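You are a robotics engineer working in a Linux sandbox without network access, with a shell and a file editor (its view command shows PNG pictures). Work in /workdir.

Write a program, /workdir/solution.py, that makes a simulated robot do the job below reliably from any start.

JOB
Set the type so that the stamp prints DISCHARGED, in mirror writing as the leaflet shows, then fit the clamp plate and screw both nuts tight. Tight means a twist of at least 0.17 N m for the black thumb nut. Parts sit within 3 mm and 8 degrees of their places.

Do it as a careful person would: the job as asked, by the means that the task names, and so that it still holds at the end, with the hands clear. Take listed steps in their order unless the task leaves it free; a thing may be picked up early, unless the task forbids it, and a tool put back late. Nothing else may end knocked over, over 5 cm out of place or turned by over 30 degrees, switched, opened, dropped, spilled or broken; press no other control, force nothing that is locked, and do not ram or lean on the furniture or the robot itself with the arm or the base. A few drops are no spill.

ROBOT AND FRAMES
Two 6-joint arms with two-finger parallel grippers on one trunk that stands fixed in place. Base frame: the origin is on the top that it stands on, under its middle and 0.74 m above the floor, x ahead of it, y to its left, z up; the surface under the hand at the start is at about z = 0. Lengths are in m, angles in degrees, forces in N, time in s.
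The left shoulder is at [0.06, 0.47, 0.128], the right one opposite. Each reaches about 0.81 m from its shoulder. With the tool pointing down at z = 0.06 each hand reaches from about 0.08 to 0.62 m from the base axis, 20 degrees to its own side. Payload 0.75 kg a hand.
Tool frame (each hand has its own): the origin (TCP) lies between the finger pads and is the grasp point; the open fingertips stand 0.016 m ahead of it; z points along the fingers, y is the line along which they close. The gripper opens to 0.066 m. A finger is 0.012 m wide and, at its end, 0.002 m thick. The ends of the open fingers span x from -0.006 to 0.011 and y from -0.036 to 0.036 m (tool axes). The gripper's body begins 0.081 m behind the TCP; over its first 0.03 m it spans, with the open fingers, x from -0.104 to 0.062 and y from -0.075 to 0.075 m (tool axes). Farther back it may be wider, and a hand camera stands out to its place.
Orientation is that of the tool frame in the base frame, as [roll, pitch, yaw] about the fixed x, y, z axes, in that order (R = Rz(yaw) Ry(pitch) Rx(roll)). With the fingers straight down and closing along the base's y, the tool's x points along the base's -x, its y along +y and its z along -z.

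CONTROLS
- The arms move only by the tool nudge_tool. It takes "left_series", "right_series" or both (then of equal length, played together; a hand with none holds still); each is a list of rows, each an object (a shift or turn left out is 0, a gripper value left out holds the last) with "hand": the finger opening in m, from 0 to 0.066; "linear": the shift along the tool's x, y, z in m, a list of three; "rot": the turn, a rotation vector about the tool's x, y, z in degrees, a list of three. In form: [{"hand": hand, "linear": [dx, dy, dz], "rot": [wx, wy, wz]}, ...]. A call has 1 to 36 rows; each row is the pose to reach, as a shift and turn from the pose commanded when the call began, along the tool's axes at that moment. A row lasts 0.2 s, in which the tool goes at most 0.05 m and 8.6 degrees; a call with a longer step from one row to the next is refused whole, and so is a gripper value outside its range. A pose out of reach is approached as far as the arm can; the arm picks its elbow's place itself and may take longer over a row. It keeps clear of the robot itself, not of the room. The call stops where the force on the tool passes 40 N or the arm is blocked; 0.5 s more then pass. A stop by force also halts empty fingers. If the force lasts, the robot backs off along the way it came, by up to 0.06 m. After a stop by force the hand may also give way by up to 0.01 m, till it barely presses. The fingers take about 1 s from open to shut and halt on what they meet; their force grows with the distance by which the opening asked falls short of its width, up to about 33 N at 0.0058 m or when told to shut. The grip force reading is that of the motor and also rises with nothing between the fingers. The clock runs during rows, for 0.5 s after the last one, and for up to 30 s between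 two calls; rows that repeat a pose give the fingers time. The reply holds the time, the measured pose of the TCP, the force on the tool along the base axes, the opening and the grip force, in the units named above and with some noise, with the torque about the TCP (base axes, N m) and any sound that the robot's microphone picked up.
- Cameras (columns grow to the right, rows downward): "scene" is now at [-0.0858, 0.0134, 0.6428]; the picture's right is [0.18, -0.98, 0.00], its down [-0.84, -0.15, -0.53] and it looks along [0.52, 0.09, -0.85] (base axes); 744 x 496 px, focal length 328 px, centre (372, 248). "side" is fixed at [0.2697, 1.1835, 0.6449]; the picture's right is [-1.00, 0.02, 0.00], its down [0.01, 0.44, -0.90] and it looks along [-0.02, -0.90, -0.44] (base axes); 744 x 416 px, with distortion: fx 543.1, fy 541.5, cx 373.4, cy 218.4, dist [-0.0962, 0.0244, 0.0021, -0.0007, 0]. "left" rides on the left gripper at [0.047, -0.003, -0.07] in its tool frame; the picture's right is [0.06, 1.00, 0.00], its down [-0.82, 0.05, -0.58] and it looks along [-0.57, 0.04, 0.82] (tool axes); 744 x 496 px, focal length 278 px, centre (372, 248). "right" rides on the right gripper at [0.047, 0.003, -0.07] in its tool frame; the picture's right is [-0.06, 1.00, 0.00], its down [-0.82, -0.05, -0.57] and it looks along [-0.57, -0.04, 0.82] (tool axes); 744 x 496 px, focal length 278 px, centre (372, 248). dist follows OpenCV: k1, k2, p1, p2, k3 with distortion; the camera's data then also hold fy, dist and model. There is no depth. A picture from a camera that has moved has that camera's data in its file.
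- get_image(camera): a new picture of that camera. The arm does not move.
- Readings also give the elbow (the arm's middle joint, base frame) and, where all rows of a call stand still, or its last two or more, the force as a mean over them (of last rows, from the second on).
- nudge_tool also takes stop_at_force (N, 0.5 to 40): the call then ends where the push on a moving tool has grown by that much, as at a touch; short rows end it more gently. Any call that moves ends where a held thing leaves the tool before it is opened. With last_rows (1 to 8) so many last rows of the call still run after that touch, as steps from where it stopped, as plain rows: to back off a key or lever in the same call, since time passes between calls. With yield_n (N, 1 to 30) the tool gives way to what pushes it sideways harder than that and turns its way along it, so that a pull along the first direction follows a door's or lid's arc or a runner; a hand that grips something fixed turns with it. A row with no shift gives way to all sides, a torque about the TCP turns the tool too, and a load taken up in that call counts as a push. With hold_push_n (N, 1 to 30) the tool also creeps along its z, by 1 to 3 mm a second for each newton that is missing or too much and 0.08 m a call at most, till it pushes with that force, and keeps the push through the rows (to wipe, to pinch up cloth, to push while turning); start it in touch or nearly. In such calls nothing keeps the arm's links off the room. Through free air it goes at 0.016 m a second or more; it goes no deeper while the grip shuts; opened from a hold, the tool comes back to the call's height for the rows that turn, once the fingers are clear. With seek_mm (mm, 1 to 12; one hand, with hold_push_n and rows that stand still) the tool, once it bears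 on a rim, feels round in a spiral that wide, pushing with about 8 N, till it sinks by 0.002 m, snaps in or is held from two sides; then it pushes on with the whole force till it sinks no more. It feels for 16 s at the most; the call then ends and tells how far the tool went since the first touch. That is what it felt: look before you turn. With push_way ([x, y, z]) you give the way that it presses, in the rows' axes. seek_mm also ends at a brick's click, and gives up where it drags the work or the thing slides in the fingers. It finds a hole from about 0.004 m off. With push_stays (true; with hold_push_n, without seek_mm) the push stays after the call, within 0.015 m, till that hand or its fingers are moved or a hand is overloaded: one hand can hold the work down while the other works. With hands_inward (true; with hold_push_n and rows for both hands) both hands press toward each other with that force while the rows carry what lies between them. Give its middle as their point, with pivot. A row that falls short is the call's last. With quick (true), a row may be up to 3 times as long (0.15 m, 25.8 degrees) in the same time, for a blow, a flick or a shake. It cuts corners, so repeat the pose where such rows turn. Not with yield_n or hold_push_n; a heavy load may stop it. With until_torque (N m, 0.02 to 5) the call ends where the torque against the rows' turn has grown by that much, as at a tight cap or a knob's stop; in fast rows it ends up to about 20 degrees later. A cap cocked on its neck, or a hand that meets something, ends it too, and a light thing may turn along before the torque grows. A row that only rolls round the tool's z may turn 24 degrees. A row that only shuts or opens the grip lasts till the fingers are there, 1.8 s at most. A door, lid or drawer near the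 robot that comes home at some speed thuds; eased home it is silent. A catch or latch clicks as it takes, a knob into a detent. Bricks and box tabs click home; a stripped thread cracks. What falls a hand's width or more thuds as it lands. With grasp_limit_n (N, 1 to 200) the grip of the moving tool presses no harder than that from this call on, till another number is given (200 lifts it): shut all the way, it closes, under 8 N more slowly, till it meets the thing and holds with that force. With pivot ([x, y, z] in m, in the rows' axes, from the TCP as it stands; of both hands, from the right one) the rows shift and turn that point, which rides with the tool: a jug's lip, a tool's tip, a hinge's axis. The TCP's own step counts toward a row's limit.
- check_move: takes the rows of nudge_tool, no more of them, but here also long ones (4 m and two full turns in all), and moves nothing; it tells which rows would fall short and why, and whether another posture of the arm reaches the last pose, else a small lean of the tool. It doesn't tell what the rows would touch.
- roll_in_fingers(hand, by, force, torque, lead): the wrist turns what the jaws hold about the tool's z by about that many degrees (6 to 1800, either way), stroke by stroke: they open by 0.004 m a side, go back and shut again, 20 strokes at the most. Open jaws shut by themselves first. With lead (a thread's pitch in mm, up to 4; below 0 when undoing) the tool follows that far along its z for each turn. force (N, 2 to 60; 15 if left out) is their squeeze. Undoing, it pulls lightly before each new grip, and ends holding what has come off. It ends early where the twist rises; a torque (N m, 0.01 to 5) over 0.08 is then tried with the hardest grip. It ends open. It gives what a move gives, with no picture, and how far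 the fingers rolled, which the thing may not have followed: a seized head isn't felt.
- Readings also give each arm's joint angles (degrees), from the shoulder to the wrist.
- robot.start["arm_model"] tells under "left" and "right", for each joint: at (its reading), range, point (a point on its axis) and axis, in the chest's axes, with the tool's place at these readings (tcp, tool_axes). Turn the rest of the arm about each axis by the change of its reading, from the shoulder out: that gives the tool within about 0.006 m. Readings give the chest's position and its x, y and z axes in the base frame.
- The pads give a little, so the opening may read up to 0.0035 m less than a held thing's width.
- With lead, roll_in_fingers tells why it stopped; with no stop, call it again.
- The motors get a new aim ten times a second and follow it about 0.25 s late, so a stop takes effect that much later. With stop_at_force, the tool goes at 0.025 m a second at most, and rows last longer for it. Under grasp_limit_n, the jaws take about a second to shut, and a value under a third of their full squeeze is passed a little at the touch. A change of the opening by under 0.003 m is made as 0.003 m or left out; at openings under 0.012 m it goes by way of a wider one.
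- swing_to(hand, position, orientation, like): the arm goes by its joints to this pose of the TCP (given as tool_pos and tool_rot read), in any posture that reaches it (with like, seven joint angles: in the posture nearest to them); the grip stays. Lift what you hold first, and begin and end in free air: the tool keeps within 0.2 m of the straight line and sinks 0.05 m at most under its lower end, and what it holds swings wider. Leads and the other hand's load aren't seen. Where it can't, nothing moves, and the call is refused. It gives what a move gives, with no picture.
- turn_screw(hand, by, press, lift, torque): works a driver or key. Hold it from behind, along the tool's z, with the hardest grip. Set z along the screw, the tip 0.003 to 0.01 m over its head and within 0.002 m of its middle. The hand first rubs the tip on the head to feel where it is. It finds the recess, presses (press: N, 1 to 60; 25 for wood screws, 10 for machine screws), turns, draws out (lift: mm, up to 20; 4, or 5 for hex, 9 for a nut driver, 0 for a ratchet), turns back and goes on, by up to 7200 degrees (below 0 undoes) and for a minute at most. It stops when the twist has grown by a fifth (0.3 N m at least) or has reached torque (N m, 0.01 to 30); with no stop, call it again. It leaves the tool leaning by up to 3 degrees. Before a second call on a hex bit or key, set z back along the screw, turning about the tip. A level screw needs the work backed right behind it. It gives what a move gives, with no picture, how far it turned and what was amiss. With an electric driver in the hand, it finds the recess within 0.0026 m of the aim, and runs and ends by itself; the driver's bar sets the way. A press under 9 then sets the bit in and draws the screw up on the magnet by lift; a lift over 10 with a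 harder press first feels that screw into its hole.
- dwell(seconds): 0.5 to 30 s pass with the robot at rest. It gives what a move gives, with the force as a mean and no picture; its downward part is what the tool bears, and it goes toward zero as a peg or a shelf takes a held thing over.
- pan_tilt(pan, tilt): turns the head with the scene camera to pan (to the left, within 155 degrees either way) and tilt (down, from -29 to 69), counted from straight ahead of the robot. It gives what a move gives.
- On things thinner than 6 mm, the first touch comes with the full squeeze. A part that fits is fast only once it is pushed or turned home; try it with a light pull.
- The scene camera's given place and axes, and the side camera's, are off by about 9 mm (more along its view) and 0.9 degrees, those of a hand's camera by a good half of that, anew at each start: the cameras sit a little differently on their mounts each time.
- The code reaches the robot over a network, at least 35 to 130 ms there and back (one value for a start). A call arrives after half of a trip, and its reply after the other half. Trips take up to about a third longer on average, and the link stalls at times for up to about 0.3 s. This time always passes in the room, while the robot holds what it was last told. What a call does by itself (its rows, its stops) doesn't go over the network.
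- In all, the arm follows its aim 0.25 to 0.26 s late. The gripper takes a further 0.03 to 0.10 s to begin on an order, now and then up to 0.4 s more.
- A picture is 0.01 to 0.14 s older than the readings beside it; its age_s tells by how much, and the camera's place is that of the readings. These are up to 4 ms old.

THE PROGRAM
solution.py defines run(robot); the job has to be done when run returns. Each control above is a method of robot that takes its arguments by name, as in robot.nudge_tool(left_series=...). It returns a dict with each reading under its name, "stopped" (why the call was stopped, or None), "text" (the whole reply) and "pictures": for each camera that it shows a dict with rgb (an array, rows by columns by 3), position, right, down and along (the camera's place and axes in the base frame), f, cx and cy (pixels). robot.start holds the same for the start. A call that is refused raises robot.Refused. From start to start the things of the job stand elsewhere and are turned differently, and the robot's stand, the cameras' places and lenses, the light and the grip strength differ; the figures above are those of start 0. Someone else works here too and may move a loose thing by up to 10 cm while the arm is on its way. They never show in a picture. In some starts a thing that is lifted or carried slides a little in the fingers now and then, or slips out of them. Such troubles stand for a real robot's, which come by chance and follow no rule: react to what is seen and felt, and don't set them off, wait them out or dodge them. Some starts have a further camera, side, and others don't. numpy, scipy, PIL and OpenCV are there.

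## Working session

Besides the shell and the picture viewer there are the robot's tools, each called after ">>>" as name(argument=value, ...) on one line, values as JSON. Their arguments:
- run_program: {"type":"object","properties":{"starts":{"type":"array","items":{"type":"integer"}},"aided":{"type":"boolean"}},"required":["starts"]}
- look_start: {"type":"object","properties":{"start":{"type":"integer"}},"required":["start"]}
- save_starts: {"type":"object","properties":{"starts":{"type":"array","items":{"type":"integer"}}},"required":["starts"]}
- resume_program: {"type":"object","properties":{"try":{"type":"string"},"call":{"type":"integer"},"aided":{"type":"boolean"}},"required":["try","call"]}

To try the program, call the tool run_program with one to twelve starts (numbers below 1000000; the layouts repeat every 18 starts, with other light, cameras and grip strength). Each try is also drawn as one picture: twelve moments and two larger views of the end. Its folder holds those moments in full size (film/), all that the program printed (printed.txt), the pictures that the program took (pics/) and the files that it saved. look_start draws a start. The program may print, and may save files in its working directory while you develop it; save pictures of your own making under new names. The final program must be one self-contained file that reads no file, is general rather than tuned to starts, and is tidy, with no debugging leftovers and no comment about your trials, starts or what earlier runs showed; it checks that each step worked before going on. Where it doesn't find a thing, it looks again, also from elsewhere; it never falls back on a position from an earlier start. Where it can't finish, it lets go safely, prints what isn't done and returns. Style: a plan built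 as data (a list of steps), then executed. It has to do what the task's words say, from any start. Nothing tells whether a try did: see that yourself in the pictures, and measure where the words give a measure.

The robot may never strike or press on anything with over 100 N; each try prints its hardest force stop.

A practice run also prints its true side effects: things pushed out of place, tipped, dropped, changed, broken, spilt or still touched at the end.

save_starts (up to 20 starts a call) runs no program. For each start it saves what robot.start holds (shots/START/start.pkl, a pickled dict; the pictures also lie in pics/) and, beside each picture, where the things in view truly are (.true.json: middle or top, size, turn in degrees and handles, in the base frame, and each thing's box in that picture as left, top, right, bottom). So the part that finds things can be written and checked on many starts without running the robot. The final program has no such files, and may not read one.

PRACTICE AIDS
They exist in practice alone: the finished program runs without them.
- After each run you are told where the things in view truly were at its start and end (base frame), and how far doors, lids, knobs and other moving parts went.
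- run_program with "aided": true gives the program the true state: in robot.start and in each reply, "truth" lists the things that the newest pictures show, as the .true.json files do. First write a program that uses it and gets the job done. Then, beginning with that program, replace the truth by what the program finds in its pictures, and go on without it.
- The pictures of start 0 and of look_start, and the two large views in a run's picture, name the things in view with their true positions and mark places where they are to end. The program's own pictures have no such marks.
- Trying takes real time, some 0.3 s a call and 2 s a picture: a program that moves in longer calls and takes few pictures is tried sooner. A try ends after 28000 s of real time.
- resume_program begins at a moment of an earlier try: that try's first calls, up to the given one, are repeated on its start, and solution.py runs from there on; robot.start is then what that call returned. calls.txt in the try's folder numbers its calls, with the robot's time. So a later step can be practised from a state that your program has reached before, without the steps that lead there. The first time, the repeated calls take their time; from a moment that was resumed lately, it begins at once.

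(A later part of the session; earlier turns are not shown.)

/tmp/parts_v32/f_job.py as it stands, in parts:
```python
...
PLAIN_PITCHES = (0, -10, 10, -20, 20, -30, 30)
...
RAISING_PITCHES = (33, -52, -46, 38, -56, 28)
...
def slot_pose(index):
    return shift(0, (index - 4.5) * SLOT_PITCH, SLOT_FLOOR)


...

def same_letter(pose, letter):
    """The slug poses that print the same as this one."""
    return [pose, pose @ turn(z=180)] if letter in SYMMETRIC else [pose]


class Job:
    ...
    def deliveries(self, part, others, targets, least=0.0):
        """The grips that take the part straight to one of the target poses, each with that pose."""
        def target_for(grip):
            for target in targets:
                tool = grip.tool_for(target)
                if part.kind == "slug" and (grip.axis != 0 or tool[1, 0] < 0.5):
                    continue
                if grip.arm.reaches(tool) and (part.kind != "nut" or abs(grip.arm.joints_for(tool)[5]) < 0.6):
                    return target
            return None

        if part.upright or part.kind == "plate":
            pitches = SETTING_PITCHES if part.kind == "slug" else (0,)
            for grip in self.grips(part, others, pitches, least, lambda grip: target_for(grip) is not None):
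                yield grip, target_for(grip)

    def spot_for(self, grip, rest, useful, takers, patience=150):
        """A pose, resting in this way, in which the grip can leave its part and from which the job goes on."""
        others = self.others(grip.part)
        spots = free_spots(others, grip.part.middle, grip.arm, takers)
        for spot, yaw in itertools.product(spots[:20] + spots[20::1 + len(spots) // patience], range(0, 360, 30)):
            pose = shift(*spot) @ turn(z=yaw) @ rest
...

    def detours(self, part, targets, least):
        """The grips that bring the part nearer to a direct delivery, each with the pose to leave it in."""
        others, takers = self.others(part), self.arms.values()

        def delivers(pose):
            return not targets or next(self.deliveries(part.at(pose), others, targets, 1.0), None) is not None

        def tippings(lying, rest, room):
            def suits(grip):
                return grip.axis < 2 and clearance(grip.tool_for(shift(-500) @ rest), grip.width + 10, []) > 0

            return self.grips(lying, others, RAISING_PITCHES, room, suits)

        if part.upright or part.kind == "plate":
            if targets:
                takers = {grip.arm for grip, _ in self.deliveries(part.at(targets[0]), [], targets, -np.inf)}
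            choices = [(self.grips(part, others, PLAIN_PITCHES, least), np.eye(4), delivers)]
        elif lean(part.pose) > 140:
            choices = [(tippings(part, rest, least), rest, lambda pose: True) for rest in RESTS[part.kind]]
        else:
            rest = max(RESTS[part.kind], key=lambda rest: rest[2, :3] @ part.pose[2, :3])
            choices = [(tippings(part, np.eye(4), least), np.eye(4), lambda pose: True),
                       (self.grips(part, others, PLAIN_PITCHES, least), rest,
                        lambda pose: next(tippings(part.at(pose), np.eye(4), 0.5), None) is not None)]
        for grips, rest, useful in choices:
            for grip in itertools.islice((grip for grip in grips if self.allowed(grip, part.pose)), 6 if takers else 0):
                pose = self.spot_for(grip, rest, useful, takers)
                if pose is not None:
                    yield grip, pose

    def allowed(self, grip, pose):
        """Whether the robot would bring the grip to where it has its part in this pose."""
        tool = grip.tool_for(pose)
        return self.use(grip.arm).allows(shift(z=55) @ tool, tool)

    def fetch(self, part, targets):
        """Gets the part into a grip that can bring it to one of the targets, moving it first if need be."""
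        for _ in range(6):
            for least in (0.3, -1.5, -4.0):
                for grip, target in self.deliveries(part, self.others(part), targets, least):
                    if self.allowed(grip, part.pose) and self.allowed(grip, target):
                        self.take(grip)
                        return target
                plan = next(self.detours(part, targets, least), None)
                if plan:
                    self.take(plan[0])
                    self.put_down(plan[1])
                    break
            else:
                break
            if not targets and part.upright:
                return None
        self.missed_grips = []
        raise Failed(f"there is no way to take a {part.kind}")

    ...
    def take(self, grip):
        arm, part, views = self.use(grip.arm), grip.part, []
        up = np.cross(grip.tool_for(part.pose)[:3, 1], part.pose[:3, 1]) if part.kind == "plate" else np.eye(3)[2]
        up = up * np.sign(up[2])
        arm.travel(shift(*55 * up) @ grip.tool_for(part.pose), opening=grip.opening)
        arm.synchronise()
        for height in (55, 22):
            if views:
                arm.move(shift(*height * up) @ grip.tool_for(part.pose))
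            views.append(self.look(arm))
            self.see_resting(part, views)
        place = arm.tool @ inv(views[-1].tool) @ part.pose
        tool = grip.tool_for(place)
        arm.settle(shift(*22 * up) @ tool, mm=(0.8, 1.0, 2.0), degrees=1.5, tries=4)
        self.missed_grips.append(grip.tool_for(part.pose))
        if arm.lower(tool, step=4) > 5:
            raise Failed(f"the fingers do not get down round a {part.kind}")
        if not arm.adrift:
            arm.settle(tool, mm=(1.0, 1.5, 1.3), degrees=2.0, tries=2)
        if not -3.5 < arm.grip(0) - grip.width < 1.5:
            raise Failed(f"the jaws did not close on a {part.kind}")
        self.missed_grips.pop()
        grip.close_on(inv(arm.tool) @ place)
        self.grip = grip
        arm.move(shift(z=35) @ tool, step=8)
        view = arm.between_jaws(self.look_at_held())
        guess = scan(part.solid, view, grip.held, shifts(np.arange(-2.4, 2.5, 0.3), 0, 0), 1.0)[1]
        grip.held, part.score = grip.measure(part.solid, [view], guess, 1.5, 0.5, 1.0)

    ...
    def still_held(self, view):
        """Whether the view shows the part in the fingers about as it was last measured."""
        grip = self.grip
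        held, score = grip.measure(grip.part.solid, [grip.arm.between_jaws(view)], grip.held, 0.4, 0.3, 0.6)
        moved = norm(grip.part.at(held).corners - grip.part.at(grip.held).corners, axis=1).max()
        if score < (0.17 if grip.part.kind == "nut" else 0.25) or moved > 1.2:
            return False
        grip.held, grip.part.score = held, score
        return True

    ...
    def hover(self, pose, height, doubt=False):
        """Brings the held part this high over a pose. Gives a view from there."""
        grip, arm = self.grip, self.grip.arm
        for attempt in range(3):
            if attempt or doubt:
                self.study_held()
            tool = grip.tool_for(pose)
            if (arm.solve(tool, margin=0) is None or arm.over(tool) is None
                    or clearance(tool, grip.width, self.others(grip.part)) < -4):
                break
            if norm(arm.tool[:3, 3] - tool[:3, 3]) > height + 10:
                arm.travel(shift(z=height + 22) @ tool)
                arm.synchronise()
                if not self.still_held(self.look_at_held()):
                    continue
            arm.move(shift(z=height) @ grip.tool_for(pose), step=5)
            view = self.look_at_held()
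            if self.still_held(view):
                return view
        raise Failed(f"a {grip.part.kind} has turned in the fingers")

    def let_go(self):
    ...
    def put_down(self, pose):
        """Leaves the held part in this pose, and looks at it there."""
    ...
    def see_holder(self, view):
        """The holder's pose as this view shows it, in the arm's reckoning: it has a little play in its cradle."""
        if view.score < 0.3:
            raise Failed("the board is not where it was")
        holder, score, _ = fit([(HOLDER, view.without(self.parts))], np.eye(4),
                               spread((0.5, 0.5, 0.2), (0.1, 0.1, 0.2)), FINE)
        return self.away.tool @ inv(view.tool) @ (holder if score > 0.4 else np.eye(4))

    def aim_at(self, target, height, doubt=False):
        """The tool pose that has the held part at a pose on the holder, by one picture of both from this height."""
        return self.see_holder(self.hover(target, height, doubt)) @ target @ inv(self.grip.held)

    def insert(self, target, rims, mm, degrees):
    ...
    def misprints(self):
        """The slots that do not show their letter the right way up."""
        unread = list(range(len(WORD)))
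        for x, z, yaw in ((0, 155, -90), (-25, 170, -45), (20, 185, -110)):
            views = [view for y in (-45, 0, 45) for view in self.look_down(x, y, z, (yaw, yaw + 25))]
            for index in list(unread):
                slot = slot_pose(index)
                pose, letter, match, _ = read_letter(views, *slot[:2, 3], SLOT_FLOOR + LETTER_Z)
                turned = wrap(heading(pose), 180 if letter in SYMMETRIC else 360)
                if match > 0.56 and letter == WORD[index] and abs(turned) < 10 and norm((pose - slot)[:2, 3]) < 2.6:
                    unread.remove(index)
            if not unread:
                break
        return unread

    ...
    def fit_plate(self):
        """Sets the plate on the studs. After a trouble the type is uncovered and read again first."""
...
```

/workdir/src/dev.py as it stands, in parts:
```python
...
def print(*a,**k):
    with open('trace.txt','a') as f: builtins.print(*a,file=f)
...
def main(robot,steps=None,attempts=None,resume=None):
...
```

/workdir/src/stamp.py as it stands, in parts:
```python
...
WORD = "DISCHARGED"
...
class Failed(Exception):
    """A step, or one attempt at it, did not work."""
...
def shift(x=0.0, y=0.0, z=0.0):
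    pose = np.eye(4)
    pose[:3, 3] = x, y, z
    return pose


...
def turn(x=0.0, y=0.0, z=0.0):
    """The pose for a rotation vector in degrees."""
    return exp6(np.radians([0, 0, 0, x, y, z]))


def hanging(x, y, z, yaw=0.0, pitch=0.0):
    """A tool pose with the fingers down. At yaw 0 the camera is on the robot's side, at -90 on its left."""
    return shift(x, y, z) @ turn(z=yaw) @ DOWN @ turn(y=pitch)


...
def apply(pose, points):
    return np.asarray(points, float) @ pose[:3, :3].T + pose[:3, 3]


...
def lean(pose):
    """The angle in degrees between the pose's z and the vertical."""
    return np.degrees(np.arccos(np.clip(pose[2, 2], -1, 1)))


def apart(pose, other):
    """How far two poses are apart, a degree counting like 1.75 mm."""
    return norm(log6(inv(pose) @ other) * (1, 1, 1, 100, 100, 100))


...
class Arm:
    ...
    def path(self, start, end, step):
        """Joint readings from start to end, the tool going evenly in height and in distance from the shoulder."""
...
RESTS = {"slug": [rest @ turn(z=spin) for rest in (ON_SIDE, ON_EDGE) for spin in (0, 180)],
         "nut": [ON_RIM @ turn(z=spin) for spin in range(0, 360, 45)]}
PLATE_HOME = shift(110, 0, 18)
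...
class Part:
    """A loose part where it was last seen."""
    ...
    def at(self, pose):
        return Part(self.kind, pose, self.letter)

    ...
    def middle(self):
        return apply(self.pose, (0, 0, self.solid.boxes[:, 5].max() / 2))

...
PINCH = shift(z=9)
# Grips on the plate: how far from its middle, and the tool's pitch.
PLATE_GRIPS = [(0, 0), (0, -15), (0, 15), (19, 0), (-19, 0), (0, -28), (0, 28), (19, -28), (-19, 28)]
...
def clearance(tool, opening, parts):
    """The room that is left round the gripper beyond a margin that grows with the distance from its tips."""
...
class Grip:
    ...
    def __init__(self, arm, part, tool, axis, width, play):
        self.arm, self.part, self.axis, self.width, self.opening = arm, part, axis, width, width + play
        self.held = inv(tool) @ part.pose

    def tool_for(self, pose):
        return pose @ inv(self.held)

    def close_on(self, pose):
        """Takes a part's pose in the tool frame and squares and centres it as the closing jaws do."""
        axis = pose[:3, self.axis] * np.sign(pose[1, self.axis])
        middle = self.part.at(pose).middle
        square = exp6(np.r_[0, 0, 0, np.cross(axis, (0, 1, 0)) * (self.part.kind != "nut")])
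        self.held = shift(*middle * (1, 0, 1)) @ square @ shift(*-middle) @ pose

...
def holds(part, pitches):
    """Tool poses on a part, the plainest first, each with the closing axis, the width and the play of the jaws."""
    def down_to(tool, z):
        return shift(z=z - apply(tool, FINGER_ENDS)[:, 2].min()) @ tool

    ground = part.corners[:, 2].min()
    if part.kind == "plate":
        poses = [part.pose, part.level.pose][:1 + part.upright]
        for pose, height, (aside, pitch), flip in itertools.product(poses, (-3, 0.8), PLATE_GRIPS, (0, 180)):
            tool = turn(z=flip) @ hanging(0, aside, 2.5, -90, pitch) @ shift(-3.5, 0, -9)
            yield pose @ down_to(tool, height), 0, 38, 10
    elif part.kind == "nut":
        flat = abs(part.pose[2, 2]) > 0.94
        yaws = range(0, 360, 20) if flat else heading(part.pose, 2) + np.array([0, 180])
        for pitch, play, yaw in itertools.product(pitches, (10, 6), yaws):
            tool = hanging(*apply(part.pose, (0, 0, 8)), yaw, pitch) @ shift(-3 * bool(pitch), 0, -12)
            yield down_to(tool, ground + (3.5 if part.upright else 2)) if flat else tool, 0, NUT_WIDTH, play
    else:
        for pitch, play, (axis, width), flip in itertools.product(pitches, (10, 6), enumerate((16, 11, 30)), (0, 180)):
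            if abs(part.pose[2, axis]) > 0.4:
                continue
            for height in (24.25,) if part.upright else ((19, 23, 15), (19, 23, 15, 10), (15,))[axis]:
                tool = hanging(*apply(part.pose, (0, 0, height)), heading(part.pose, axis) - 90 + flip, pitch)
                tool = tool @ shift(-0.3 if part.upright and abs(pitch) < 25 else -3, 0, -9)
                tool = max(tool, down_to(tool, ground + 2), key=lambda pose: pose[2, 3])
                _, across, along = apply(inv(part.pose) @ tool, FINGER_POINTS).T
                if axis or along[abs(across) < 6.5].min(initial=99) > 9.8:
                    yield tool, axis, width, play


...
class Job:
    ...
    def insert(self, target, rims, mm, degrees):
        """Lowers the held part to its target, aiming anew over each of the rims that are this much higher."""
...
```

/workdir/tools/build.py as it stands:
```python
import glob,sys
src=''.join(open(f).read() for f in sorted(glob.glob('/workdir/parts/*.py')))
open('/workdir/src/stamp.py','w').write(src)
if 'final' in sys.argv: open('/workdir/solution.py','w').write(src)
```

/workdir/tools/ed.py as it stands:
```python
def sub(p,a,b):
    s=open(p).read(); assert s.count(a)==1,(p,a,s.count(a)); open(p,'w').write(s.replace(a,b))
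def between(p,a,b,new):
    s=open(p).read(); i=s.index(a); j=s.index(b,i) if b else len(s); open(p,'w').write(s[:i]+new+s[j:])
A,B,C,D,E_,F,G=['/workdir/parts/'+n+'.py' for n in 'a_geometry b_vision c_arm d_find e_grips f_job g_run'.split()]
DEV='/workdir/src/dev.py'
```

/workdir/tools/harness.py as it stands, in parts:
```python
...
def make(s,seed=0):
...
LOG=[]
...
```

```bash
cd /workdir; for s in 198 200 208; do echo "#### $s"; grep -n "fit the clamp" runs/033_start$s/trace.txt | head -4; awk '/DROP plate/{n++} n>=1' runs/033_start$s/trace.txt | grep -v "allows\|settle\|lower" | cut -c1-150 | tail -n +1 | grep -A22 "dropped on purpose" | head -26; done
```

```text
#### 198
263:== [449] fit the clamp plate t=715
277:!! fit the clamp plate: the left arm did not get through: dropped on purpose
285:== [496] fit the clamp plate t=780
301:!! fit the clamp plate: there is no way to take a plate
!! fit the clamp plate: the left arm did not get through: dropped on purpose
[464] recover 
 [496] survey -> 
    <slug N [  45.4 -179.8   24. ] hd-0 ln0 s0.99>
    <slug T [-55.1 179.9  24. ] hd-0 ln0 s0.94>
    <nut None [ -38.2 -139.1   16.5] hd-0 ln0 s0.72>
    <nut None [  6.9 142.3  16.6] hd0 ln0 s0.65>
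    <plate None [-79.5  -0.2  12.3] hd179 ln0 s0.78> cpu25
== [496] fit the clamp plate t=780
[496] fit_plate 
 [496] check_type 
   read D m0.95 l0.12 hd0 [0. 0.]
   read I m0.82 l0.08 hd0 [0.  0.5]
   read S m0.85 l0.12 hd0 [ 0.  -0.5]
   read C m0.64 l0.12 hd0 [ 0.  -0.5]
   read H m0.89 l0.11 hd0 [0. 0.]
   read A m0.72 l0.08 hd0 [0. 0.]
   read R m0.89 l0.15 hd0 [0. 0.]
   read G m0.75 l0.08 hd0 [0. 0.]
   read E m0.83 l0.20 hd0 [-3.  -0.5]
   read D m0.93 l0.11 hd0 [0. 0.]
   read E m0.85 l0.20 hd0 [-2.5 -0.5]
 [511] check_type -> ok
#### 200
260:== [423] fit the clamp plate t=693
279:!! fit the clamp plate: the left arm was stopped
287:== [476] fit the clamp plate t=762
302:!! fit the clamp plate: the left arm did not get through: dropped on purpose
!! fit the clamp plate: the left arm did not get through: dropped on purpose
[492] recover 
 [524] survey -> 
    <slug T [-55.5 180.3  23.9] hd-0 ln1 s0.91>
    <slug N [  45.3 -180.    24. ] hd-0 ln1 s0.87>
    <nut None [  76.1 -219.    16.2] hd0 ln0 s0.71>
    <nut None [-69.3  64.1  16.4] hd-0 ln0 s0.61>
    <plate None [63.3 -2.4 12.3] hd-1 ln0 s0.79> cpu25
== [524] fit the clamp plate t=851
[524] fit_plate 
 [524] check_type 
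   read D m0.94 l0.13 hd0 [0.5 0.5]
   read I m0.78 l0.07 hd0 [0.5 0.5]
   read S m0.82 l0.11 hd0 [0.5 0.5]
   read C m0.61 l0.10 hd0 [0.5 0. ]
   read H m0.91 l0.10 hd0 [0.5 0. ]
   read A m0.72 l0.11 hd0 [0.5 0. ]
   read R m0.90 l0.14 hd0 [0. 0.]
   read G m0.74 l0.08 hd0 [0. 0.]
   read E m0.86 l0.19 hd0 [0.5 0. ]
   read D m0.96 l0.12 hd0 [0.5 0.5]
 [531] check_type -> ok
 [531] fetch <plate None [63.3 -2.4 12.3] hd-1 ln0 s0.79> [P[ 0.   0.  81.2]h0l0 P[ 0.   0.  81.2]h180l0]
#### 208
267:== [427] fit the clamp plate t=673
281:!! fit the clamp plate: the left arm did not get through: dropped on purpose
288:== [473] fit the clamp plate t=736
303:!! fit the clamp plate: there is no way to take a plate
!! fit the clamp plate: the left arm did not get through: dropped on purpose
[441] recover 
 [473] survey -> 
    <slug N [  45.3 -179.7   24. ] hd1 ln1 s0.98>
    <slug T [-55. 180.  24.] hd-0 ln0 s0.89>
    <nut None [  89.1 -163.1   16.2] hd0 ln0 s0.73>
    <plate None [65.4 -0.2 20.5] hd175 ln2 s0.49> cpu22
== [473] fit the clamp plate t=736
[473] fit_plate 
 [473] check_type 
   read D m0.96 l0.13 hd0 [0. 0.]
   read I m0.75 l0.06 hd0 [0.5 0.5]
   read S m0.80 l0.11 hd0 [ 0.  -0.5]
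   read C m0.62 l0.09 hd0 [ 0.5 -0.5]
   read H m0.83 l0.10 hd0 [0. 0.]
   read A m0.69 l0.04 hd0 [ 0.  -0.5]
   read R m0.92 l0.16 hd0 [ 0.5 -0.5]
   read G m0.72 l0.07 hd0 [0.5 0. ]
   read E m0.84 l0.19 hd0 [ 0.  -0.5]
   read D m0.93 l0.10 hd0 [0.5 0. ]
 [480] check_type -> ok
 [480] fetch <plate None [65.4 -0.2 20.5] hd175 ln2 s0.49> [P[ 0.   0.  81.2]h0l0 P[ 0.   0.  81.2]h180l0]
!! fit the clamp plate: there is no way to take a plate
```

```bash
cd /workdir && awk '/DROP plate/{n++} n>=1' runs/033_start213/trace.txt | grep -v "allows\|settle\|lower\|   read" | cut -c1-170 | head -70
```

```text
!! DROP plate None at [  4. -89. 154.] w0
!! fit the clamp plate: the right arm did not get through: dropped on purpose
[430] recover 
 [462] survey -> 
    <slug N [  45.2 -179.9   24.1] hd1 ln0 s1.02>
    <slug T [-55.  179.9  24. ] hd-0 ln0 s0.98>
    <nut None [ -55.2 -157.7   16.1] hd-0 ln0 s0.73>
    <nut None [-70.3  96.7  16.2] hd-0 ln0 s0.72>
    <plate None [  3.3 -76.1  89.2] hd90 ln52 s0.68> cpu25
== [462] fit the clamp plate t=772
[462] fit_plate 
 [462] fetch <plate None [  3.3 -76.1  89.2] hd90 ln52 s0.68> [P[110.   0.  18.]h0l0 P[110.   0.  18.]h180l0]
  [465] take <grip right ax0 op48 <plate None [  3.3 -76.1  89.2] hd90 ln52 s0.68> held [ 16.3   0.   25.4 111.6 111.6  27.8]>
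   [468] see_resting -> <plate None [  3.7 -75.9  89.2] hd90 ln52 s0.72><view n468 s0.78>
   [470] see_resting -> <plate None [  4.  -75.9  89.3] hd90 ln52 s0.71><view n470 s0.77>
  [477] take -> [ 17.5   0.   27.8 111.7 111.6  27.8] s0.70
 [477] fetch -> P[110.   0.  18.]h0l0
 [477] put_down P[110.   0.  18.]h0l0
!! DROP plate None at [  7. -86. 121.] w0
!! fit the clamp plate: the right arm did not get through: dropped on purpose
[480] recover 
 [513] survey -> 
    <slug N [  45.2 -180.1   24. ] hd-0 ln0 s1.03>
    <slug T [-55.7 179.9  23.7] hd1 ln0 s0.92>
    <nut None [ -55.1 -158.1   16.2] hd0 ln0 s0.77>
    <nut None [-70.3  97.2  16.2] hd-0 ln0 s0.64> cpu25
== [513] fit the clamp plate t=872
[513] fit_plate 
!! fit the clamp plate: the plate is not to be seen
[513] recover 
 [544] survey -> 
    <slug N [  45.1 -180.2   24. ] hd-1 ln0 s1.02>
    <slug T [-55.4 180.1  23.6] hd-1 ln0 s0.93>
    <nut None [-70.3  96.8  16.2] hd-0 ln0 s0.75>
    <nut None [ -55.1 -157.9   16.4] hd-0 ln0 s0.71> cpu23
== [544] fit the clamp plate t=935
[544] fit_plate 
!! fit the clamp plate: the plate is not to be seen
[544] recover 
 [575] survey -> 
    <slug N [  45.2 -179.9   24.1] hd1 ln0 s1.03>
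    <slug T [-55.  179.9  24.1] hd-0 ln0 s0.99>
    <nut None [ -55.4 -157.7   16.1] hd0 ln0 s0.73>
    <nut None [-70.2  96.7  16.1] hd-0 ln0 s0.72>
    <plate None [ -96.1 -107.    54. ] hd102 ln24 s0.52> cpu25
== [575] fit the clamp plate t=997
[575] fit_plate 
 [575] check_type 
 [583] check_type -> ok
 [583] fetch <plate None [ -96.1 -107.    54. ] hd102 ln24 s0.52> [P[ 0.   0.  81.2]h0l0 P[ 0.   0.  81.2]h180l0]
  [586] take <grip right ax0 op48 <plate None [ -96.1 -107.    54. ] hd102 ln24 s0.52> held [  3.5   0.   12.2 127.3 127.3   0. ]>
   [589] see_resting -> <plate None [ -96.  -104.7   53.9] hd100 ln25 s0.66><view n589 s0.73>
   [591] see_resting -> <plate None [ -96.5 -104.7   53.6] hd99 ln25 s0.62><view n591 s0.71>
  [595] take -> [  3.2   0.1  12.4 127.2 127.2   0.2] s0.58
 [595] fetch -> P[ 0.   0.  81.2]h0l0
 [598] still_held -> True [  3.    0.1  12.9 127.1 127.1   0.6] s0.66 w37.4 <view n598 s0.79>
 [600] still_held -> True [  3.    0.1  13.1 126.9 127.    0.5] s0.57 w37.4 <view n600 s0.77>
 [600] see_holder -> [ 0.  -0.2 -0.1 -0.   0.   0. ] <view n600 s0.77>
 [620] seated True s0.60 [-0.3 -0.1  0.2 -0.3 -0.1 -0.3]
[620] fit_plate -> ok
== [620] start the right nut t=1095
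[620] start_nut -1
 [620] fetch <nut None [ -55.4 -157.7   16.1] hd0 ln0 s0.73> [P[  0. -98.  95.]h0l0 P[  0. -98.  95.]h20l0 P[  0. -98.  95.]h40l0 P[  0. -98.  95.]h60l0 P[  0. -98.  95.]
  [622] take <grip right ax0 op34.0 <nut None [ -55.4 -157.7   16.1] hd0 ln0 s0.73> held [  -0.     0.    18.7 -115.7  137.9   -0.3]>
   [625] see_resting -> <nut None [ -55.6 -157.5   16.2] hd0 ln0 s0.45><view n625 s0.73>
   [627] see_resting -> <nut None [ -55.7 -157.8   16.4] hd0 ln0 s0.40><view n627 s0.72>
  [631] take -> [  -0.     0.    17.5 -115.5  137.8   -0.5] s0.37
 [631] fetch -> P[  0. -98.  95.]h0l0
 [634] still_held -> True [   0.1   -0.    17.4 -115.5  137.8   -0.6] s0.37 w23.1 <view n634 s0.74>
 [636] still_held -> True [   0.2   -0.    17.3 -115.4  137.7   -0.7] s0.28 w23.1 <view n636 s0.72>
```

```bash
cd /workdir && export OMP_NUM_THREADS=1 && cat runs/029_*/trace.txt runs/03[013]_*/trace.txt | grep "   read" | python -c "
import sys,re,numpy as np,collections
c=collections.Counter()
for l in sys.stdin:
    v=np.array(re.search(r'\[(.*)\]',l)[1].split(),float); m=float(l.split(' m')[1].split()[0])
    if m>.56: c[round(float(np.hypot(*v)),1)]+=1
print(sorted(c.items()))"
python - <<'E'
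import sys; sys.path.insert(0,'tools')
from ed import *
sub(E_,'''        self.held = inv(tool) @ part.pose

''','''        self.held = inv(tool) @ part.pose
        self.pinched = apply(inv(self.held), PINCH[:3, 3])

''')
sub(E_,"        middle = self.part.at(pose).middle\n","        middle = apply(pose, self.pinched)\n")
sub(E_,'''            yield pose @ down_to(tool, height), 0, 38, 10
''','''            yield pose @ down_to(tool, height), 0, 38, 10
        for height, pitch, end, flip in itertools.product((-3, 0.8), (0, -15, 15), (89.25, -89.25), (0, 180)):
            tool = hanging(0, end, 2.5, flip, pitch) @ shift(-3.5, 0, -9)
            yield part.pose @ down_to(tool, height), 1, 41.5, 10
''')
sub(E_,"# Grips on the plate: how far from its middle, and the tool's pitch.","# Grips across the plate: how far from its middle, and the tool's pitch. With no room for them, an end is taken.")
E
grep -n "PLATE_HOME" parts/*.py
```

```text
[(0.0, 182), (0.5, 254), (0.7, 96), (1.0, 5), (1.1, 4), (2.5, 9), (3.0, 1), (3.5, 8)]
parts/d_find.py:44:PLATE_HOME = shift(110, 0, 18)
parts/d_find.py:361:    return levelled(search.choose([*poses, PLATE_HOME], (1.5, 8, 1.5)), views, 7)
parts/f_job.py:468:            self.put_down(self.fetch(plates[0], [PLATE_HOME, PLATE_HOME @ turn(z=180)]))
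parts/f_job.py:528:            poses = (pose for pose in (PLATE_HOME, PLATE_HOME @ turn(z=180)) if arm.reaches(grip.tool_for(pose)))
```

```bash
cd /workdir && export OMP_NUM_THREADS=1 && python - <<'E'
import sys; sys.path.insert(0,'tools')
from ed import *
sub(E_,'''        for height, pitch, end, flip in itertools.product((-3, 0.8), (0, -15, 15), (89.25, -89.25), (0, 180)):
            tool = hanging(0, end, 2.5, flip, pitch) @ shift(-3.5, 0, -9)
            yield part.pose @ down_to(tool, height), 1, 41.5, 10
''','''        for pitch, end, flip in itertools.product((0, -15, 15), (89.25, -89.25), (0, 180)):
            yield part.pose @ down_to(hanging(0, end, 2.5, flip, pitch) @ shift(-3.5, 0, -9), 0.5), 1, 41.5, 10
''')
sub(F,'''def same_letter(pose''','''def homes(plate):
    """The plate's two poses on its supports, the nearer one first."""
    return sorted((PLATE_HOME, PLATE_HOME @ turn(z=180)), key=lambda pose: apart(pose, plate.pose))


def same_letter(pose''')
sub(F,'''                if part.kind == "slug" and (grip.axis != 0 or tool[1, 0] < 0.5):
''','''                if (grip.axis and target[2, 3] > 60) or (part.kind == "slug" and tool[1, 0] < 0.5):
''')
sub(F,'''            for grip in self.grips(part, others, pitches, least, lambda grip: target_for(grip) is not None):
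                yield grip, target_for(grip)
''','''            for grip in self.grips(part, others, pitches, least, lambda grip: target_for(grip) is not None):
                yield grip, target_for(grip)

    def delivery(self, part, targets, least):
        """The first delivery that the robot allows, or None."""
        return next(((grip, target) for grip, target in self.deliveries(part, self.others(part), targets, least)
                     if self.allowed(grip, part.pose) and self.allowed(grip, target)), None)
''')
between(F,'    def detours(self','    def allowed(self','''    def detour(self, part, targets, least):
        """A grip that brings the part nearer to a delivery, with the pose to leave it in, or None."""
        others, takers = self.others(part), self.arms.values()

        def delivers(pose):
            return not targets or next(self.deliveries(part.at(pose), others, targets, 1.0), None) is not None

        def tippings(lying, rest, room):
            def suits(grip):
                return grip.axis < 2 and clearance(grip.tool_for(shift(-500) @ rest), grip.width + 10, []) > 0

            return self.grips(lying, others, RAISING_PITCHES, room, suits)

        if part.kind == "plate":
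            return self.delivery(part, homes(part)[:1], least) if apart(part.pose, homes(part)[0]) > 6 else None
        if part.upright:
            if targets:
                takers = {grip.arm for grip, _ in self.deliveries(part.at(targets[0]), [], targets, -np.inf)}
            choices = [(self.grips(part, others, PLAIN_PITCHES, least), np.eye(4), delivers)]
        elif lean(part.pose) > 140:
            choices = [(tippings(part, rest, least), rest, lambda pose: True) for rest in RESTS[part.kind]]
        else:
            rest = max(RESTS[part.kind], key=lambda rest: rest[2, :3] @ part.pose[2, :3])
            choices = [(tippings(part, np.eye(4), least), np.eye(4), lambda pose: True),
                       (self.grips(part, others, PLAIN_PITCHES, least), rest,
                        lambda pose: next(tippings(part.at(pose), np.eye(4), 0.5), None) is not None)]
        for grips, rest, useful in choices:
            for grip in itertools.islice((grip for grip in grips if self.allowed(grip, part.pose)), 6 if takers else 0):
                pose = self.spot_for(grip, rest, useful, takers)
                if pose is not None:
                    return grip, pose
        return None

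''')
sub(F,'''                for grip, target in self.deliveries(part, self.others(part), targets, least):
                    if self.allowed(grip, part.pose) and self.allowed(grip, target):
                        self.take(grip)
                        return target
                plan = next(self.detours(part, targets, least), None)
                if plan:
                    self.take(plan[0])
                    self.put_down(plan[1])
                    break
''','''                direct = self.delivery(part, targets, least)
                grip, pose = direct or self.detour(part, targets, least) or (None, None)
                if grip:
                    self.take(grip)
                    if direct:
                        return pose
                    self.put_down(pose)
                    break
''')
sub(F,'''        up = np.cross(grip.tool_for(part.pose)[:3, 1], part.pose[:3, 1]) if part.kind == "plate" else np.eye(3)[2]
        up = up * np.sign(up[2])
''','''        up = np.array([0, 0, 1])
        if part.kind == "plate":
            up = np.cross(grip.tool_for(part.pose)[:3, 1], part.pose[:3, 1 - grip.axis])
            up *= np.sign(up[2])
''')
sub(F,'''        moved = norm(grip.part.at(held).corners - grip.part.at(grip.held).corners, axis=1).max()
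''','''        corners = np.clip(grip.part.at(grip.held).corners, -115, 115)
        moved = norm(apply(held @ inv(grip.held), corners) - corners, axis=1).max()
''')
sub(F,'''        """Brings the held part this high over a pose. Gives a view from there."""''',
'''        """Brings the held part this high over a pose. Gives a view from there that confirms the hold, or None."""''')
sub(F,'''self.others(grip.part)) < -4):
                break
''','''self.others(grip.part)) < -4):
                raise Failed(f"a {grip.part.kind} has turned in the fingers")
''')
sub(F,'''                return view
        raise Failed(f"a {grip.part.kind} has turned in the fingers")
''','''                return view
        return None
''')
sub(F,'''        return self.see_holder(self.hover(target, height, doubt)) @ target @ inv(self.grip.held)
''','''        view = self.hover(target, height, doubt)
        if view is None:
            raise Failed(f"a {self.grip.part.kind} is not to be made out in the fingers")
        return self.see_holder(view) @ target @ inv(self.grip.held)
''')
sub(F,"self.fetch(plates[0], [PLATE_HOME, PLATE_HOME @ turn(z=180)])","self.fetch(plates[0], homes(plates[0]))")
sub(F,"(pose for pose in (PLATE_HOME, PLATE_HOME @ turn(z=180)) if arm","(pose for pose in homes(part) if arm")
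sub(F,"norm((pose - slot)[:2, 3]) < 2.6","norm((pose - slot)[:2, 3]) < 1.8")
E
sed -i 's/self.fetch(plates\[0\], homes(plates\[0\]))/self.fetch(plates[0], homes(plates[0])[:1])/' parts/f_job.py
python tools/build.py; cat > /tmp/t6.py <<'E'
import sys; sys.path.insert(0,'/workdir/tools')
from harness import *
rng=np.random.default_rng(int(sys.argv[1]))
def take(job,grip):
    job.grip=grip; t=grip.tool_for(grip.part.pose)
    LOG.append(f"{grip.arm.side[0]}{'E' if grip.axis else ''}{pitch(t):.0f}/{clearance(t,grip.opening,job.others(grip.part)):.0f}")
Job.take=take
for k,(x,y,z,yaw,roll) in enumerate([(63,-2,10,0,0),(-79,0,10,0,0),(50,5,10,0,0),(-50,0,10,0,0),(65,0,18,-5,2),(-60,20,10,5,0),(70,0,14,0,-14),(-65,-40,10,-8,0),(-40,0,27,0,-60),(40,0,27,0,60),(37,0,28,0,75),(-100,0,10,0,0),(-130,30,3,10,0)]*2):
    s=int(rng.integers(18)); job,H=make(s,1); job.type_read=True
    job.parts=[p for p in job.parts if p.letter in('N','T') or p.kind=='nut' and not abs(p.middle[0]-x)<31]+[Part('slug',slot_pose(i),L) for i,L in enumerate(WORD)]
    for p in job.parts[-10:]: p.fitted=True
    LOG.clear(); t0=time.process_time()
    try:
        job.parts.append(Part('plate',shift(x,y,z+2.5)@turn(z=yaw)@turn(y=roll)@shift(z=-2.5)))
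        job.fit_plate()
    except Failed as e: LOG.append(f'FAIL({e})')
    print(s,H[:2].round(),(x,y,z,yaw,roll),' '.join(LOG),f'{time.process_time()-t0:.0f}s',flush=True)
E
python /tmp/t6.py 1
```

```text
8 [235. -25.] (63, -2, 10, 0, 0) lE0/-0 > r0/4 2s
9 [185.  25.] (-79, 0, 10, 0, 0) lE0/-0 > l0/4 2s
13 [185.  25.] (50, 5, 10, 0, 0) lE0/-0 > l0/4 2s
17 [235. -25.] (-50, 0, 10, 0, 0) lE0/-0 > r0/4 2s
0 [285.  25.] (65, 0, 18, -5, 2) lE2/6 > l0/4 2s
2 [185.  25.] (-60, 20, 10, 5, 0) lE0/-0 > l0/4 2s
14 [235. -25.] (70, 0, 14, 0, -14) lE1/4 > r0/4 2s
17 [235. -25.] (-65, -40, 10, -8, 0) rE0/-0 > r0/4 2s
4 [335.  75.] (-40, 0, 27, 0, -60) lE60/5 ^ l0/4 1s
5 [185. -25.] (40, 0, 27, 0, 60) lE45/6 ^ r0/4 1s
15 [235. -25.] (37, 0, 28, 0, 75) FAIL(there is no way to take a plate) 2s
7 [185.  25.] (-100, 0, 10, 0, 0) l28/-1 1s
4 [335.  75.] (-130, 30, 3, 10, 0) lE0/2 > l0/4 1s
14 [235. -25.] (63, -2, 10, 0, 0) lE0/-0 > r0/4 2s
4 [335.  75.] (-79, 0, 10, 0, 0) lE0/-0 > l0/4 2s
7 [185.  25.] (50, 5, 10, 0, 0) lE0/-0 > l0/4 2s
11 [185. -25.] (-50, 0, 10, 0, 0) lE0/-0 > r0/4 2s
9 [185.  25.] (65, 0, 18, -5, 2) lE2/6 > l0/4 2s
1 [235. -25.] (-60, 20, 10, 5, 0) lE0/-0 > r0/4 2s
0 [285.  25.] (70, 0, 14, 0, -14) lE1/4 > l0/4 2s
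15 [235. -25.] (-65, -40, 10, -8, 0) rE0/-0 > r0/4 2s
13 [185.  25.] (-40, 0, 27, 0, -60) lE60/5 ^ l0/4 1s
15 [235. -25.] (40, 0, 27, 0, 60) lE45/6 ^ r0/4 1s
9 [185.  25.] (37, 0, 28, 0, 75) FAIL(there is no way to take a plate) 2s
14 [235. -25.] (-100, 0, 10, 0, 0) l0/-0 1s
5 [185. -25.] (-130, 30, 3, 10, 0) lE15/-1 > r0/4 2s
```

```bash
cd /workdir && export OMP_NUM_THREADS=1 && sed -i 's/itertools.product((0, -15, 15), (89.25, -89.25), (0, 180))/itertools.product((0, -15, 15, -28, 28), (89.25, -89.25), (0, 180))/' parts/e_grips.py && python tools/build.py && python /tmp/t6.py 1 | grep "(37" ; ls runs/033_start200/state_* runs/033_start198/state_* runs/033_start208/state_* | sed 's/.*start//' | tr '\n' ' '; sed -n '520,526p' runs/033_start200/calls.txt; cat > solution.py <<'E'
import sys; sys.path.insert(0,'/workdir/src')
import dev,stamp
def run(robot):
    dev.main(robot,stamp.plan()[15:16],3,('033_start200',524))
E
```

```text
15 [235. -25.] (37, 0, 28, 0, 75) lE47/4 ^ r0/4 1s
9 [185.  25.] (37, 0, 28, 0, 75) lE47/4 ^ l0/4 1s
198/state_166.pkl 198/state_197.pkl 198/state_229.pkl 198/state_267.pkl 198/state_311.pkl 198/state_342.pkl 198/state_372.pkl 198/state_402.pkl 198/state_442.pkl 198/state_449.pkl 198/state_496.pkl 198/state_52.pkl 198/state_542.pkl 198/state_588.pkl 198/state_634.pkl 198/state_680.pkl 198/state_726.pkl 198/state_772.pkl 198/state_818.pkl 198/state_84.pkl 198/state_864.pkl 198/state_882.pkl 200/state_104.pkl 200/state_139.pkl 200/state_171.pkl 200/state_221.pkl 200/state_250.pkl 200/state_283.pkl 200/state_355.pkl 200/state_385.pkl 200/state_416.pkl 200/state_423.pkl 200/state_476.pkl 200/state_52.pkl 200/state_524.pkl 200/state_562.pkl 200/state_600.pkl 200/state_638.pkl 200/state_676.pkl 200/state_714.pkl 200/state_752.pkl 200/state_76.pkl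 200/state_790.pkl 200/state_800.pkl 208/state_134.pkl 208/state_161.pkl 208/state_193.pkl 208/state_237.pkl 208/state_289.pkl 208/state_317.pkl 208/state_348.pkl 208/state_381.pkl 208/state_420.pkl 208/state_427.pkl 208/state_473.pkl 208/state_511.pkl 208/state_52.pkl 208/state_549.pkl 208/state_587.pkl 208/state_625.pkl 208/state_663.pkl 208/state_701.pkl 208/state_739.pkl 208/state_777.pkl 208/state_787.pkl 208/state_88.pkl 520 847.4 s get_image
521 849.3 s nudge_tool
522 849.4 s get_image
523 851.2 s nudge_tool
524 851.2 s get_image
525 879.3 s nudge_tool
526 879.4 s get_image
```

>>> resume_program(try="033_start200", call=524)

```text
start 200: the program ran to its end; ended at 937 s after 64 calls; force stops 0; side effects: none; picture: runs/034_start200/film.png
truly, at the start (base frame, m): letter d slug middle [0.163, -0.24, 0.025], turned -175.0 degrees; letter i slug middle [0.278, 0.3, 0.025], turned 131.0 degrees; letter s slug middle [0.159, -0.297, 0.025], turned -159.0 degrees; letter c slug middle [0.28, 0.26, 0.025], turned -100.0 degrees; letter h slug middle [0.119, -0.023, 0.025], turned -126.0 degrees; letter a slug middle [0.257, -0.266, 0.025], turned 46.0 degrees; letter r slug middle [0.312, 0.342, 0.025], turned 176.0 degrees; letter g slug middle [0.132, -0.085, 0.025], turned 73.0 degrees; letter e slug middle [0.087, 0.297, 0.025], turned 57.0 degrees; letter d slug middle [0.088, -0.273, 0.025], turned -175.0 degrees; brass clamp plate middle [0.295, 0.025, 0.021], turned -90.0 degrees; black thumb nut middle [0.116, 0.089, 0.016], turned -71.0 degrees; black thumb nut middle [0.261, -0.194, 0.016], turned -158.0 degrees; letter n slug middle [0.23, -0.155, 0.025], turned -90.0 degrees; stamp holder middle [0.185, 0.025,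 0.053], turned -90.0 degrees; stamp leaflet middle [0.445, 0.025, 0.133], turned -90.0 degrees
truly, at the end (base frame, m): letter d slug middle [0.185, 0.086, 0.087], turned -90.0 degrees; letter i slug middle [0.185, -0.022, 0.087], turned 90.0 degrees; letter s slug middle [0.185, -0.008, 0.087], turned 90.0 degrees; letter c slug middle [0.185, 0.005, 0.087], turned -90.0 degrees; letter h slug middle [0.185, 0.019, 0.087], turned 90.0 degrees; letter a slug middle [0.185, 0.032, 0.087], turned -90.0 degrees; letter r slug middle [0.185, 0.046, 0.087], turned -90.0 degrees; letter g slug middle [0.185, 0.059, 0.087], turned -90.0 degrees; letter e slug middle [0.185, 0.073, 0.087], turned -90.0 degrees; letter d slug middle [0.185, -0.035, 0.087], turned -90.0 degrees; brass clamp plate middle [0.185, 0.026, 0.084], turned -90.0 degrees; black thumb nut middle [0.116, 0.089, 0.016], turned -71.0 degrees; black thumb nut middle [0.261, -0.194, 0.016], turned -158.0 degrees; stamp holder middle [0.185, 0.026, 0.053], turned -90.0 degrees; stamp board middle [0.205, 0.025, 0.032], turned -90.0 degrees; letter n slug middle [0.23, -0.155, 0.025], turned -90.0 degrees
```

```bash
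cd /workdir && grep -v "   read" runs/034_start200/trace.txt | cut -c1-170 | head -60; cat > solution.py <<'E'
import sys; sys.path.insert(0,'/workdir/src')
import dev,stamp
def run(robot):
    dev.main(robot,stamp.plan()[15:16],3,('033_start198',496))
E
```

```text
== [524] fit the clamp plate t=851
[524] fit_plate 
 [524] check_type 
 [531] check_type -> ok
 [531] fetch <plate None [63.3 -2.4 12.3] hd-1 ln0 s0.79> [P[ 0.   0.  81.2]h0l0 P[ 0.   0.  81.2]h180l0]
  [532] allows -> True
  [533] allows -> True
  [533] take <grip left ax1 op51.5 <plate None [63.3 -2.4 12.3] hd-1 ln0 s0.79> held [   3.5  -89.3   15.7   -0.  -180.    -0. ]>
   [536] see_resting -> <plate None [63.6 -2.7 12.3] hd-1 ln0 s0.77><view n536 s0.72>
   [538] see_resting -> <plate None [63.4 -2.8 12.1] hd-1 ln1 s0.75><view n538 s0.72>
   [539] settle -> True [-0.2  0.6 -0.1 -0.2  0.3 -0. ]
   [540] lower -> 1.8  F[0.2 0.5 6. ] err[ 0.3 -0.3  1.8]
   [542] settle -> False [-0.3 -0.3 -1.8  0.1 -0.  -0. ]
  [545] take -> [  4.2 -89.2  17.4   0.  179.6   0. ] s0.78
  [545] put_down P[110.   0.  18.]h0l0
   [548] still_held -> True [  4.3 -89.2  17.3  -0.1 179.4   0.1] s0.77 w41.1 <view n548 s0.80>
   [550] still_held -> True [  4.3 -89.1  17.3  -0.1 179.4   0.1] s0.78 w41.1 <view n550 s0.79>
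    [551] lower -> 1.3 STOP F[ 0.2 -0.1  4.5] err[ 1.4 -0.3  1.3]
   [551] touch -> -0.7
   [555] see_resting -> <plate None [110.7   0.7  20.6] hd-0 ln1 s0.72><view n555 s0.82>
  [556] allows -> True
  [557] allows -> True
  [557] take <grip left ax0 op48 <plate None [110.7   0.7  20.6] hd-0 ln1 s0.72> held [  3.5   0.   12.2 127.3 127.3   0. ]>
   [560] see_resting -> <plate None [111.2   1.3  20.5] hd-0 ln1 s0.69><view n560 s0.69>
   [562] see_resting -> <plate None [111.    1.2  20.7] hd-0 ln1 s0.68><view n562 s0.69>
   [562] settle -> True [-0.2  1.  -0.3  0.  -0.  -0.2]
   [563] lower -> -0.1  F[ 0.4 -1.2 -0.4] err[ 0.5  0.4 -0.1]
   [563] settle -> True [ 0.4  0.5  0.2  0.1 -0.1 -0.1]
  [566] take -> [   2.4   -0.1   11.9 -127.3 -127.     0.4] s0.68
 [566] fetch -> P[ 0.   0.  81.2]h0l0 cpu4
 [569] still_held -> True [   2.4   -0.2   11.9 -127.4 -127.     0.4] s0.72 w37.7 <view n569 s0.77>
 [571] still_held -> True [  2.5  -0.2  12.  127.5 127.1  -0.4] s0.65 w37.7 <view n571 s0.75>
 [571] see_holder -> [ 0.1 -0.4 -0.1 -0.   0.   0. ] <view n571 s0.75>
 [579] settle -> False [-0.2 -0.9  0.8  0.2 -0.3 -0.1]
 [580] lower -> -1.9  F[ 0.9 -0.7 -1. ] err[-0.1  0.2 -1.9]
 [582] settle -> True [ 0.3  0.1 -0.5 -0.1 -0.3 -0. ]
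 [583] lower -> -0.1  F[ 0.  -1.9 -1.7] err[-0.4 -0.  -0.1]
 [584] lower -> 1.2  F[-0.2  0.7  3. ] err[-0.4  0.   1.2]
 [588] seated True s0.68 [-0.2  0.2 -0.2 -0.1 -0.1 -0.1]
[588] fit_plate -> ok cpu6
cpu 7 rss 160
```

>>> resume_program(try="033_start198", call=496)

```text
start 198: the program ran to its end; ended at 993 s after 103 calls; force stops 0; side effects: none; picture: runs/035_start198/film.png
truly, at the start (base frame, m): letter d slug middle [0.355, -0.239, 0.025], turned 127.0 degrees; letter i slug middle [0.2, 0.381, 0.006], turned -85.0 degrees; letter s slug middle [0.183, -0.283, 0.025], turned -138.0 degrees; letter c slug middle [0.404, 0.284, 0.025], turned 98.0 degrees; letter h slug middle [0.345, 0.239, 0.025], turned 152.0 degrees; letter a slug middle [0.279, -0.251, 0.025], turned -109.0 degrees; letter r slug middle [0.404, 0.333, 0.025], turned -109.0 degrees; letter g slug middle [0.205, 0.008, 0.025], turned 62.0 degrees; letter e slug middle [0.352, 0.288, 0.025], turned -56.0 degrees; letter d slug middle [0.415, -0.291, 0.025], turned 41.0 degrees; brass clamp plate middle [0.395, 0.025, 0.021], turned -90.0 degrees; black thumb nut middle [0.292, 0.167, 0.016], turned -3.0 degrees; black thumb nut middle [0.247, -0.114, 0.016], turned -168.0 degrees; letter n slug middle [0.33, -0.155, 0.025], turned -90.0 degrees; stamp holder middle [0.285, 0.025, 0.053], turned -90.0 degrees; letter t slug middle [0.23, 0.205, 0.025], turned -90.0 degrees
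truly, at the end (base frame, m): letter d slug middle [0.285, -0.035, 0.087], turned -90.0 degrees; letter i slug middle [0.285, -0.022, 0.087], turned -90.0 degrees; letter s slug middle [0.285, -0.008, 0.087], turned 90.0 degrees; letter c slug middle [0.285, 0.005, 0.087], turned -90.0 degrees; letter h slug middle [0.285, 0.019, 0.087], turned 90.0 degrees; letter a slug middle [0.285, 0.032, 0.087], turned -90.0 degrees; letter r slug middle [0.285, 0.046, 0.087], turned -90.0 degrees; letter g slug middle [0.285, 0.059, 0.087], turned -90.0 degrees; letter e slug middle [0.285, 0.073, 0.087], turned -90.0 degrees; letter d slug middle [0.285, 0.086, 0.087], turned -91.0 degrees; brass clamp plate middle [0.285, 0.026, 0.084], turned 90.0 degrees; black thumb nut middle [0.292, 0.167, 0.016], turned -3.0 degrees; black thumb nut middle [0.247, -0.114, 0.016], turned -168.0 degrees; stamp holder middle [0.285, 0.026, 0.053], turned -90.0 degrees; stamp board middle [0.305, 0.025, 0.032], turned -90.0 degrees; letter n slug middle [0.33, -0.155, 0.025], turned -90.0 degrees
```

```bash
cd /workdir && grep -v "allows" runs/035_start198/trace.txt | cut -c1-150 | head -90; cat > solution.py <<'E'
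import sys; sys.path.insert(0,'/workdir/src')
import dev,stamp
def run(robot):
    dev.main(robot,stamp.plan()[15:16],3,('033_start208',473))
E
```

```text
== [496] fit the clamp plate t=780
[496] fit_plate 
 [496] check_type 
   read D m0.95 l0.13 hd0 [0. 0.]
   read I m0.83 l0.07 hd0 [0.  0.5]
   read S m0.86 l0.12 hd0 [ 0.  -0.5]
   read C m0.65 l0.12 hd6 [ 0.  -0.5]
   read H m0.93 l0.11 hd0 [0. 0.]
   read A m0.73 l0.14 hd0 [0. 0.]
   read R m0.88 l0.15 hd0 [0. 0.]
   read G m0.77 l0.08 hd0 [0. 0.]
   read E m0.83 l0.19 hd0 [-3.  -0.5]
   read D m0.92 l0.09 hd0 [0. 0.]
   read E m0.87 l0.20 hd0 [-2.5 -0.5]
   read E m0.89 l0.15 hd0 [-4. -1.]
  [519] straighten 8
   [521] settle -> True [-0.1 -0.2  0.4 -0.2 -0.2 -0. ]
   [522] lower -> -0.4  F[ 0.1 -0.7  1.1] err[ 0.1 -0.4 -0.4]
   [523] see_holder -> [-0.4  0.1  0.2  0.   0.  -0.1] <view n523 s0.66>
   [523] settle -> True [-0.5  0.1  0.6 -0.2 -0.2 -0. ]
  [526] straighten -> ok
   read D m0.95 l0.12 hd0 [0. 0.]
   read I m0.85 l0.07 hd0 [0.  0.5]
   read S m0.85 l0.12 hd0 [ 0.  -0.5]
   read C m0.65 l0.12 hd0 [ 0.  -0.5]
   read H m0.91 l0.10 hd0 [0. 0.]
   read A m0.73 l0.11 hd0 [0. 0.]
   read R m0.90 l0.16 hd0 [0. 0.]
   read G m0.75 l0.07 hd0 [0. 0.]
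   read E m0.84 l0.20 hd0 [0. 0.]
   read D m0.92 l0.10 hd0 [0. 0.]
 [534] check_type -> ok cpu4
 [534] fetch <plate None [-79.5  -0.2  12.3] hd179 ln0 s0.78> [P[ 0.   0.  81.2]h0l0 P[ 0.   0.  81.2]h180l0]
  [537] take <grip right ax1 op51.5 <plate None [-79.5  -0.2  12.3] hd179 ln0 s0.78> held [   3.5  -89.2   15.8    0.  -180.     0. ]>
   [540] see_resting -> <plate None [-79.6   0.4  12.6] hd179 ln1 s0.69><view n540 s0.80>
   [542] see_resting -> <plate None [-79.6   0.3  12.7] hd179 ln1 s0.63><view n542 s0.78>
   [545] settle -> True [ 0.4  0.4  0.6 -0.6 -0.5 -0.2]
   [546] lower -> 1.9  F[-0.4 -0.6  5.9] err[0.7 0.3 1.9]
   [548] settle -> False [ 0.6 -0.4 -2.   0.3  0.  -0. ]
  [551] take -> [  3.6 -89.2  17.6   0.1 178.8   0.2] s0.64
  [551] put_down P[110.   0.  18.]h180l0
   [554] still_held -> True [  3.5 -89.2  17.9   0.2 178.2   0.1] s0.68 w41.0 <view n554 s0.68>
   [556] still_held -> True [  3.6 -89.2  17.7   0.1 178.    0.3] s0.67 w41.0 <view n556 s0.65>
    [557] lower -> 1.8  F[-0.9 -0.6  2.5] err[0.1 1.  1.8]
    [558] lower -> 2.5  F[-2.5 -3.2  2.8] err[0.2 1.1 2.5]
    [559] lower -> 3.5  F[-1.7 -0.7  0.4] err[1.4 2.2 3.5]
   [559] touch -> -1.5
   [563] see_resting -> <plate None [110.1   1.1  20.2] hd-180 ln1 s0.67><view n563 s0.70>
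  [566] take <grip left ax0 op48 <plate None [110.1   1.1  20.2] hd-180 ln1 s0.67> held [   3.5   -0.    12.2 -127.3 -127.3   -0. ]>
   [570] see_resting -> <plate None [109.8   1.   20.5] hd-180 ln0 s0.63><view n570 s0.64>
   [572] see_resting -> <plate None [109.9   1.4  20.7] hd-180 ln0 s0.61><view n572 s0.67>
   [574] settle -> True [-0.3  0.2 -0.3  0.1 -0.7  0.2]
   [575] lower -> -1.0  F[-0.4 -1.7  1.1] err[-0.2 -0.6 -1. ]
   [575] settle -> True [ 0.6  0.2  1.   0.  -0.2  0.2]
  [578] take -> [   2.4   -0.1    9.  -127.4 -127.1    0.5] s0.59
 [578] fetch -> P[ 0.   0.  81.2]h0l0 cpu4
 [581] still_held -> True [  2.4  -0.1   8.9 127.4 127.2  -0.4] s0.66 w37.6 <view n581 s0.76>
 [583] still_held -> True [  2.4  -0.1   8.9 127.3 127.2  -0.6] s0.59 w37.6 <view n583 s0.72>
 [583] see_holder -> [-0.1 -0.3 -0.  -0.   0.  -0.1] <view n583 s0.72>
 [584] settle -> True [ 0.3  0.1  0.9 -0.1  0.2 -0.1]
 [585] lower -> -2.0  F[-0.3 -1.1  4.7] err[-0.3  0.1 -2. ]
 [593] settle -> False [ 0.2 -0.2  1.8 -0.   0.2 -0.1]
 [594] lower -> -0.3  F[ 0.7 -0.9 -0.8] err[-0.2 -0.9 -0.3]
 [595] lower -> 1.1  F[ 0.8 -0.9  1. ] err[-0.3 -0.1  1.1]
 [599] seated True s0.58 [-0.   0.3  0.2  0.2  0.1 -0.3]
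[599] fit_plate -> ok cpu9
cpu 10 rss 189
```

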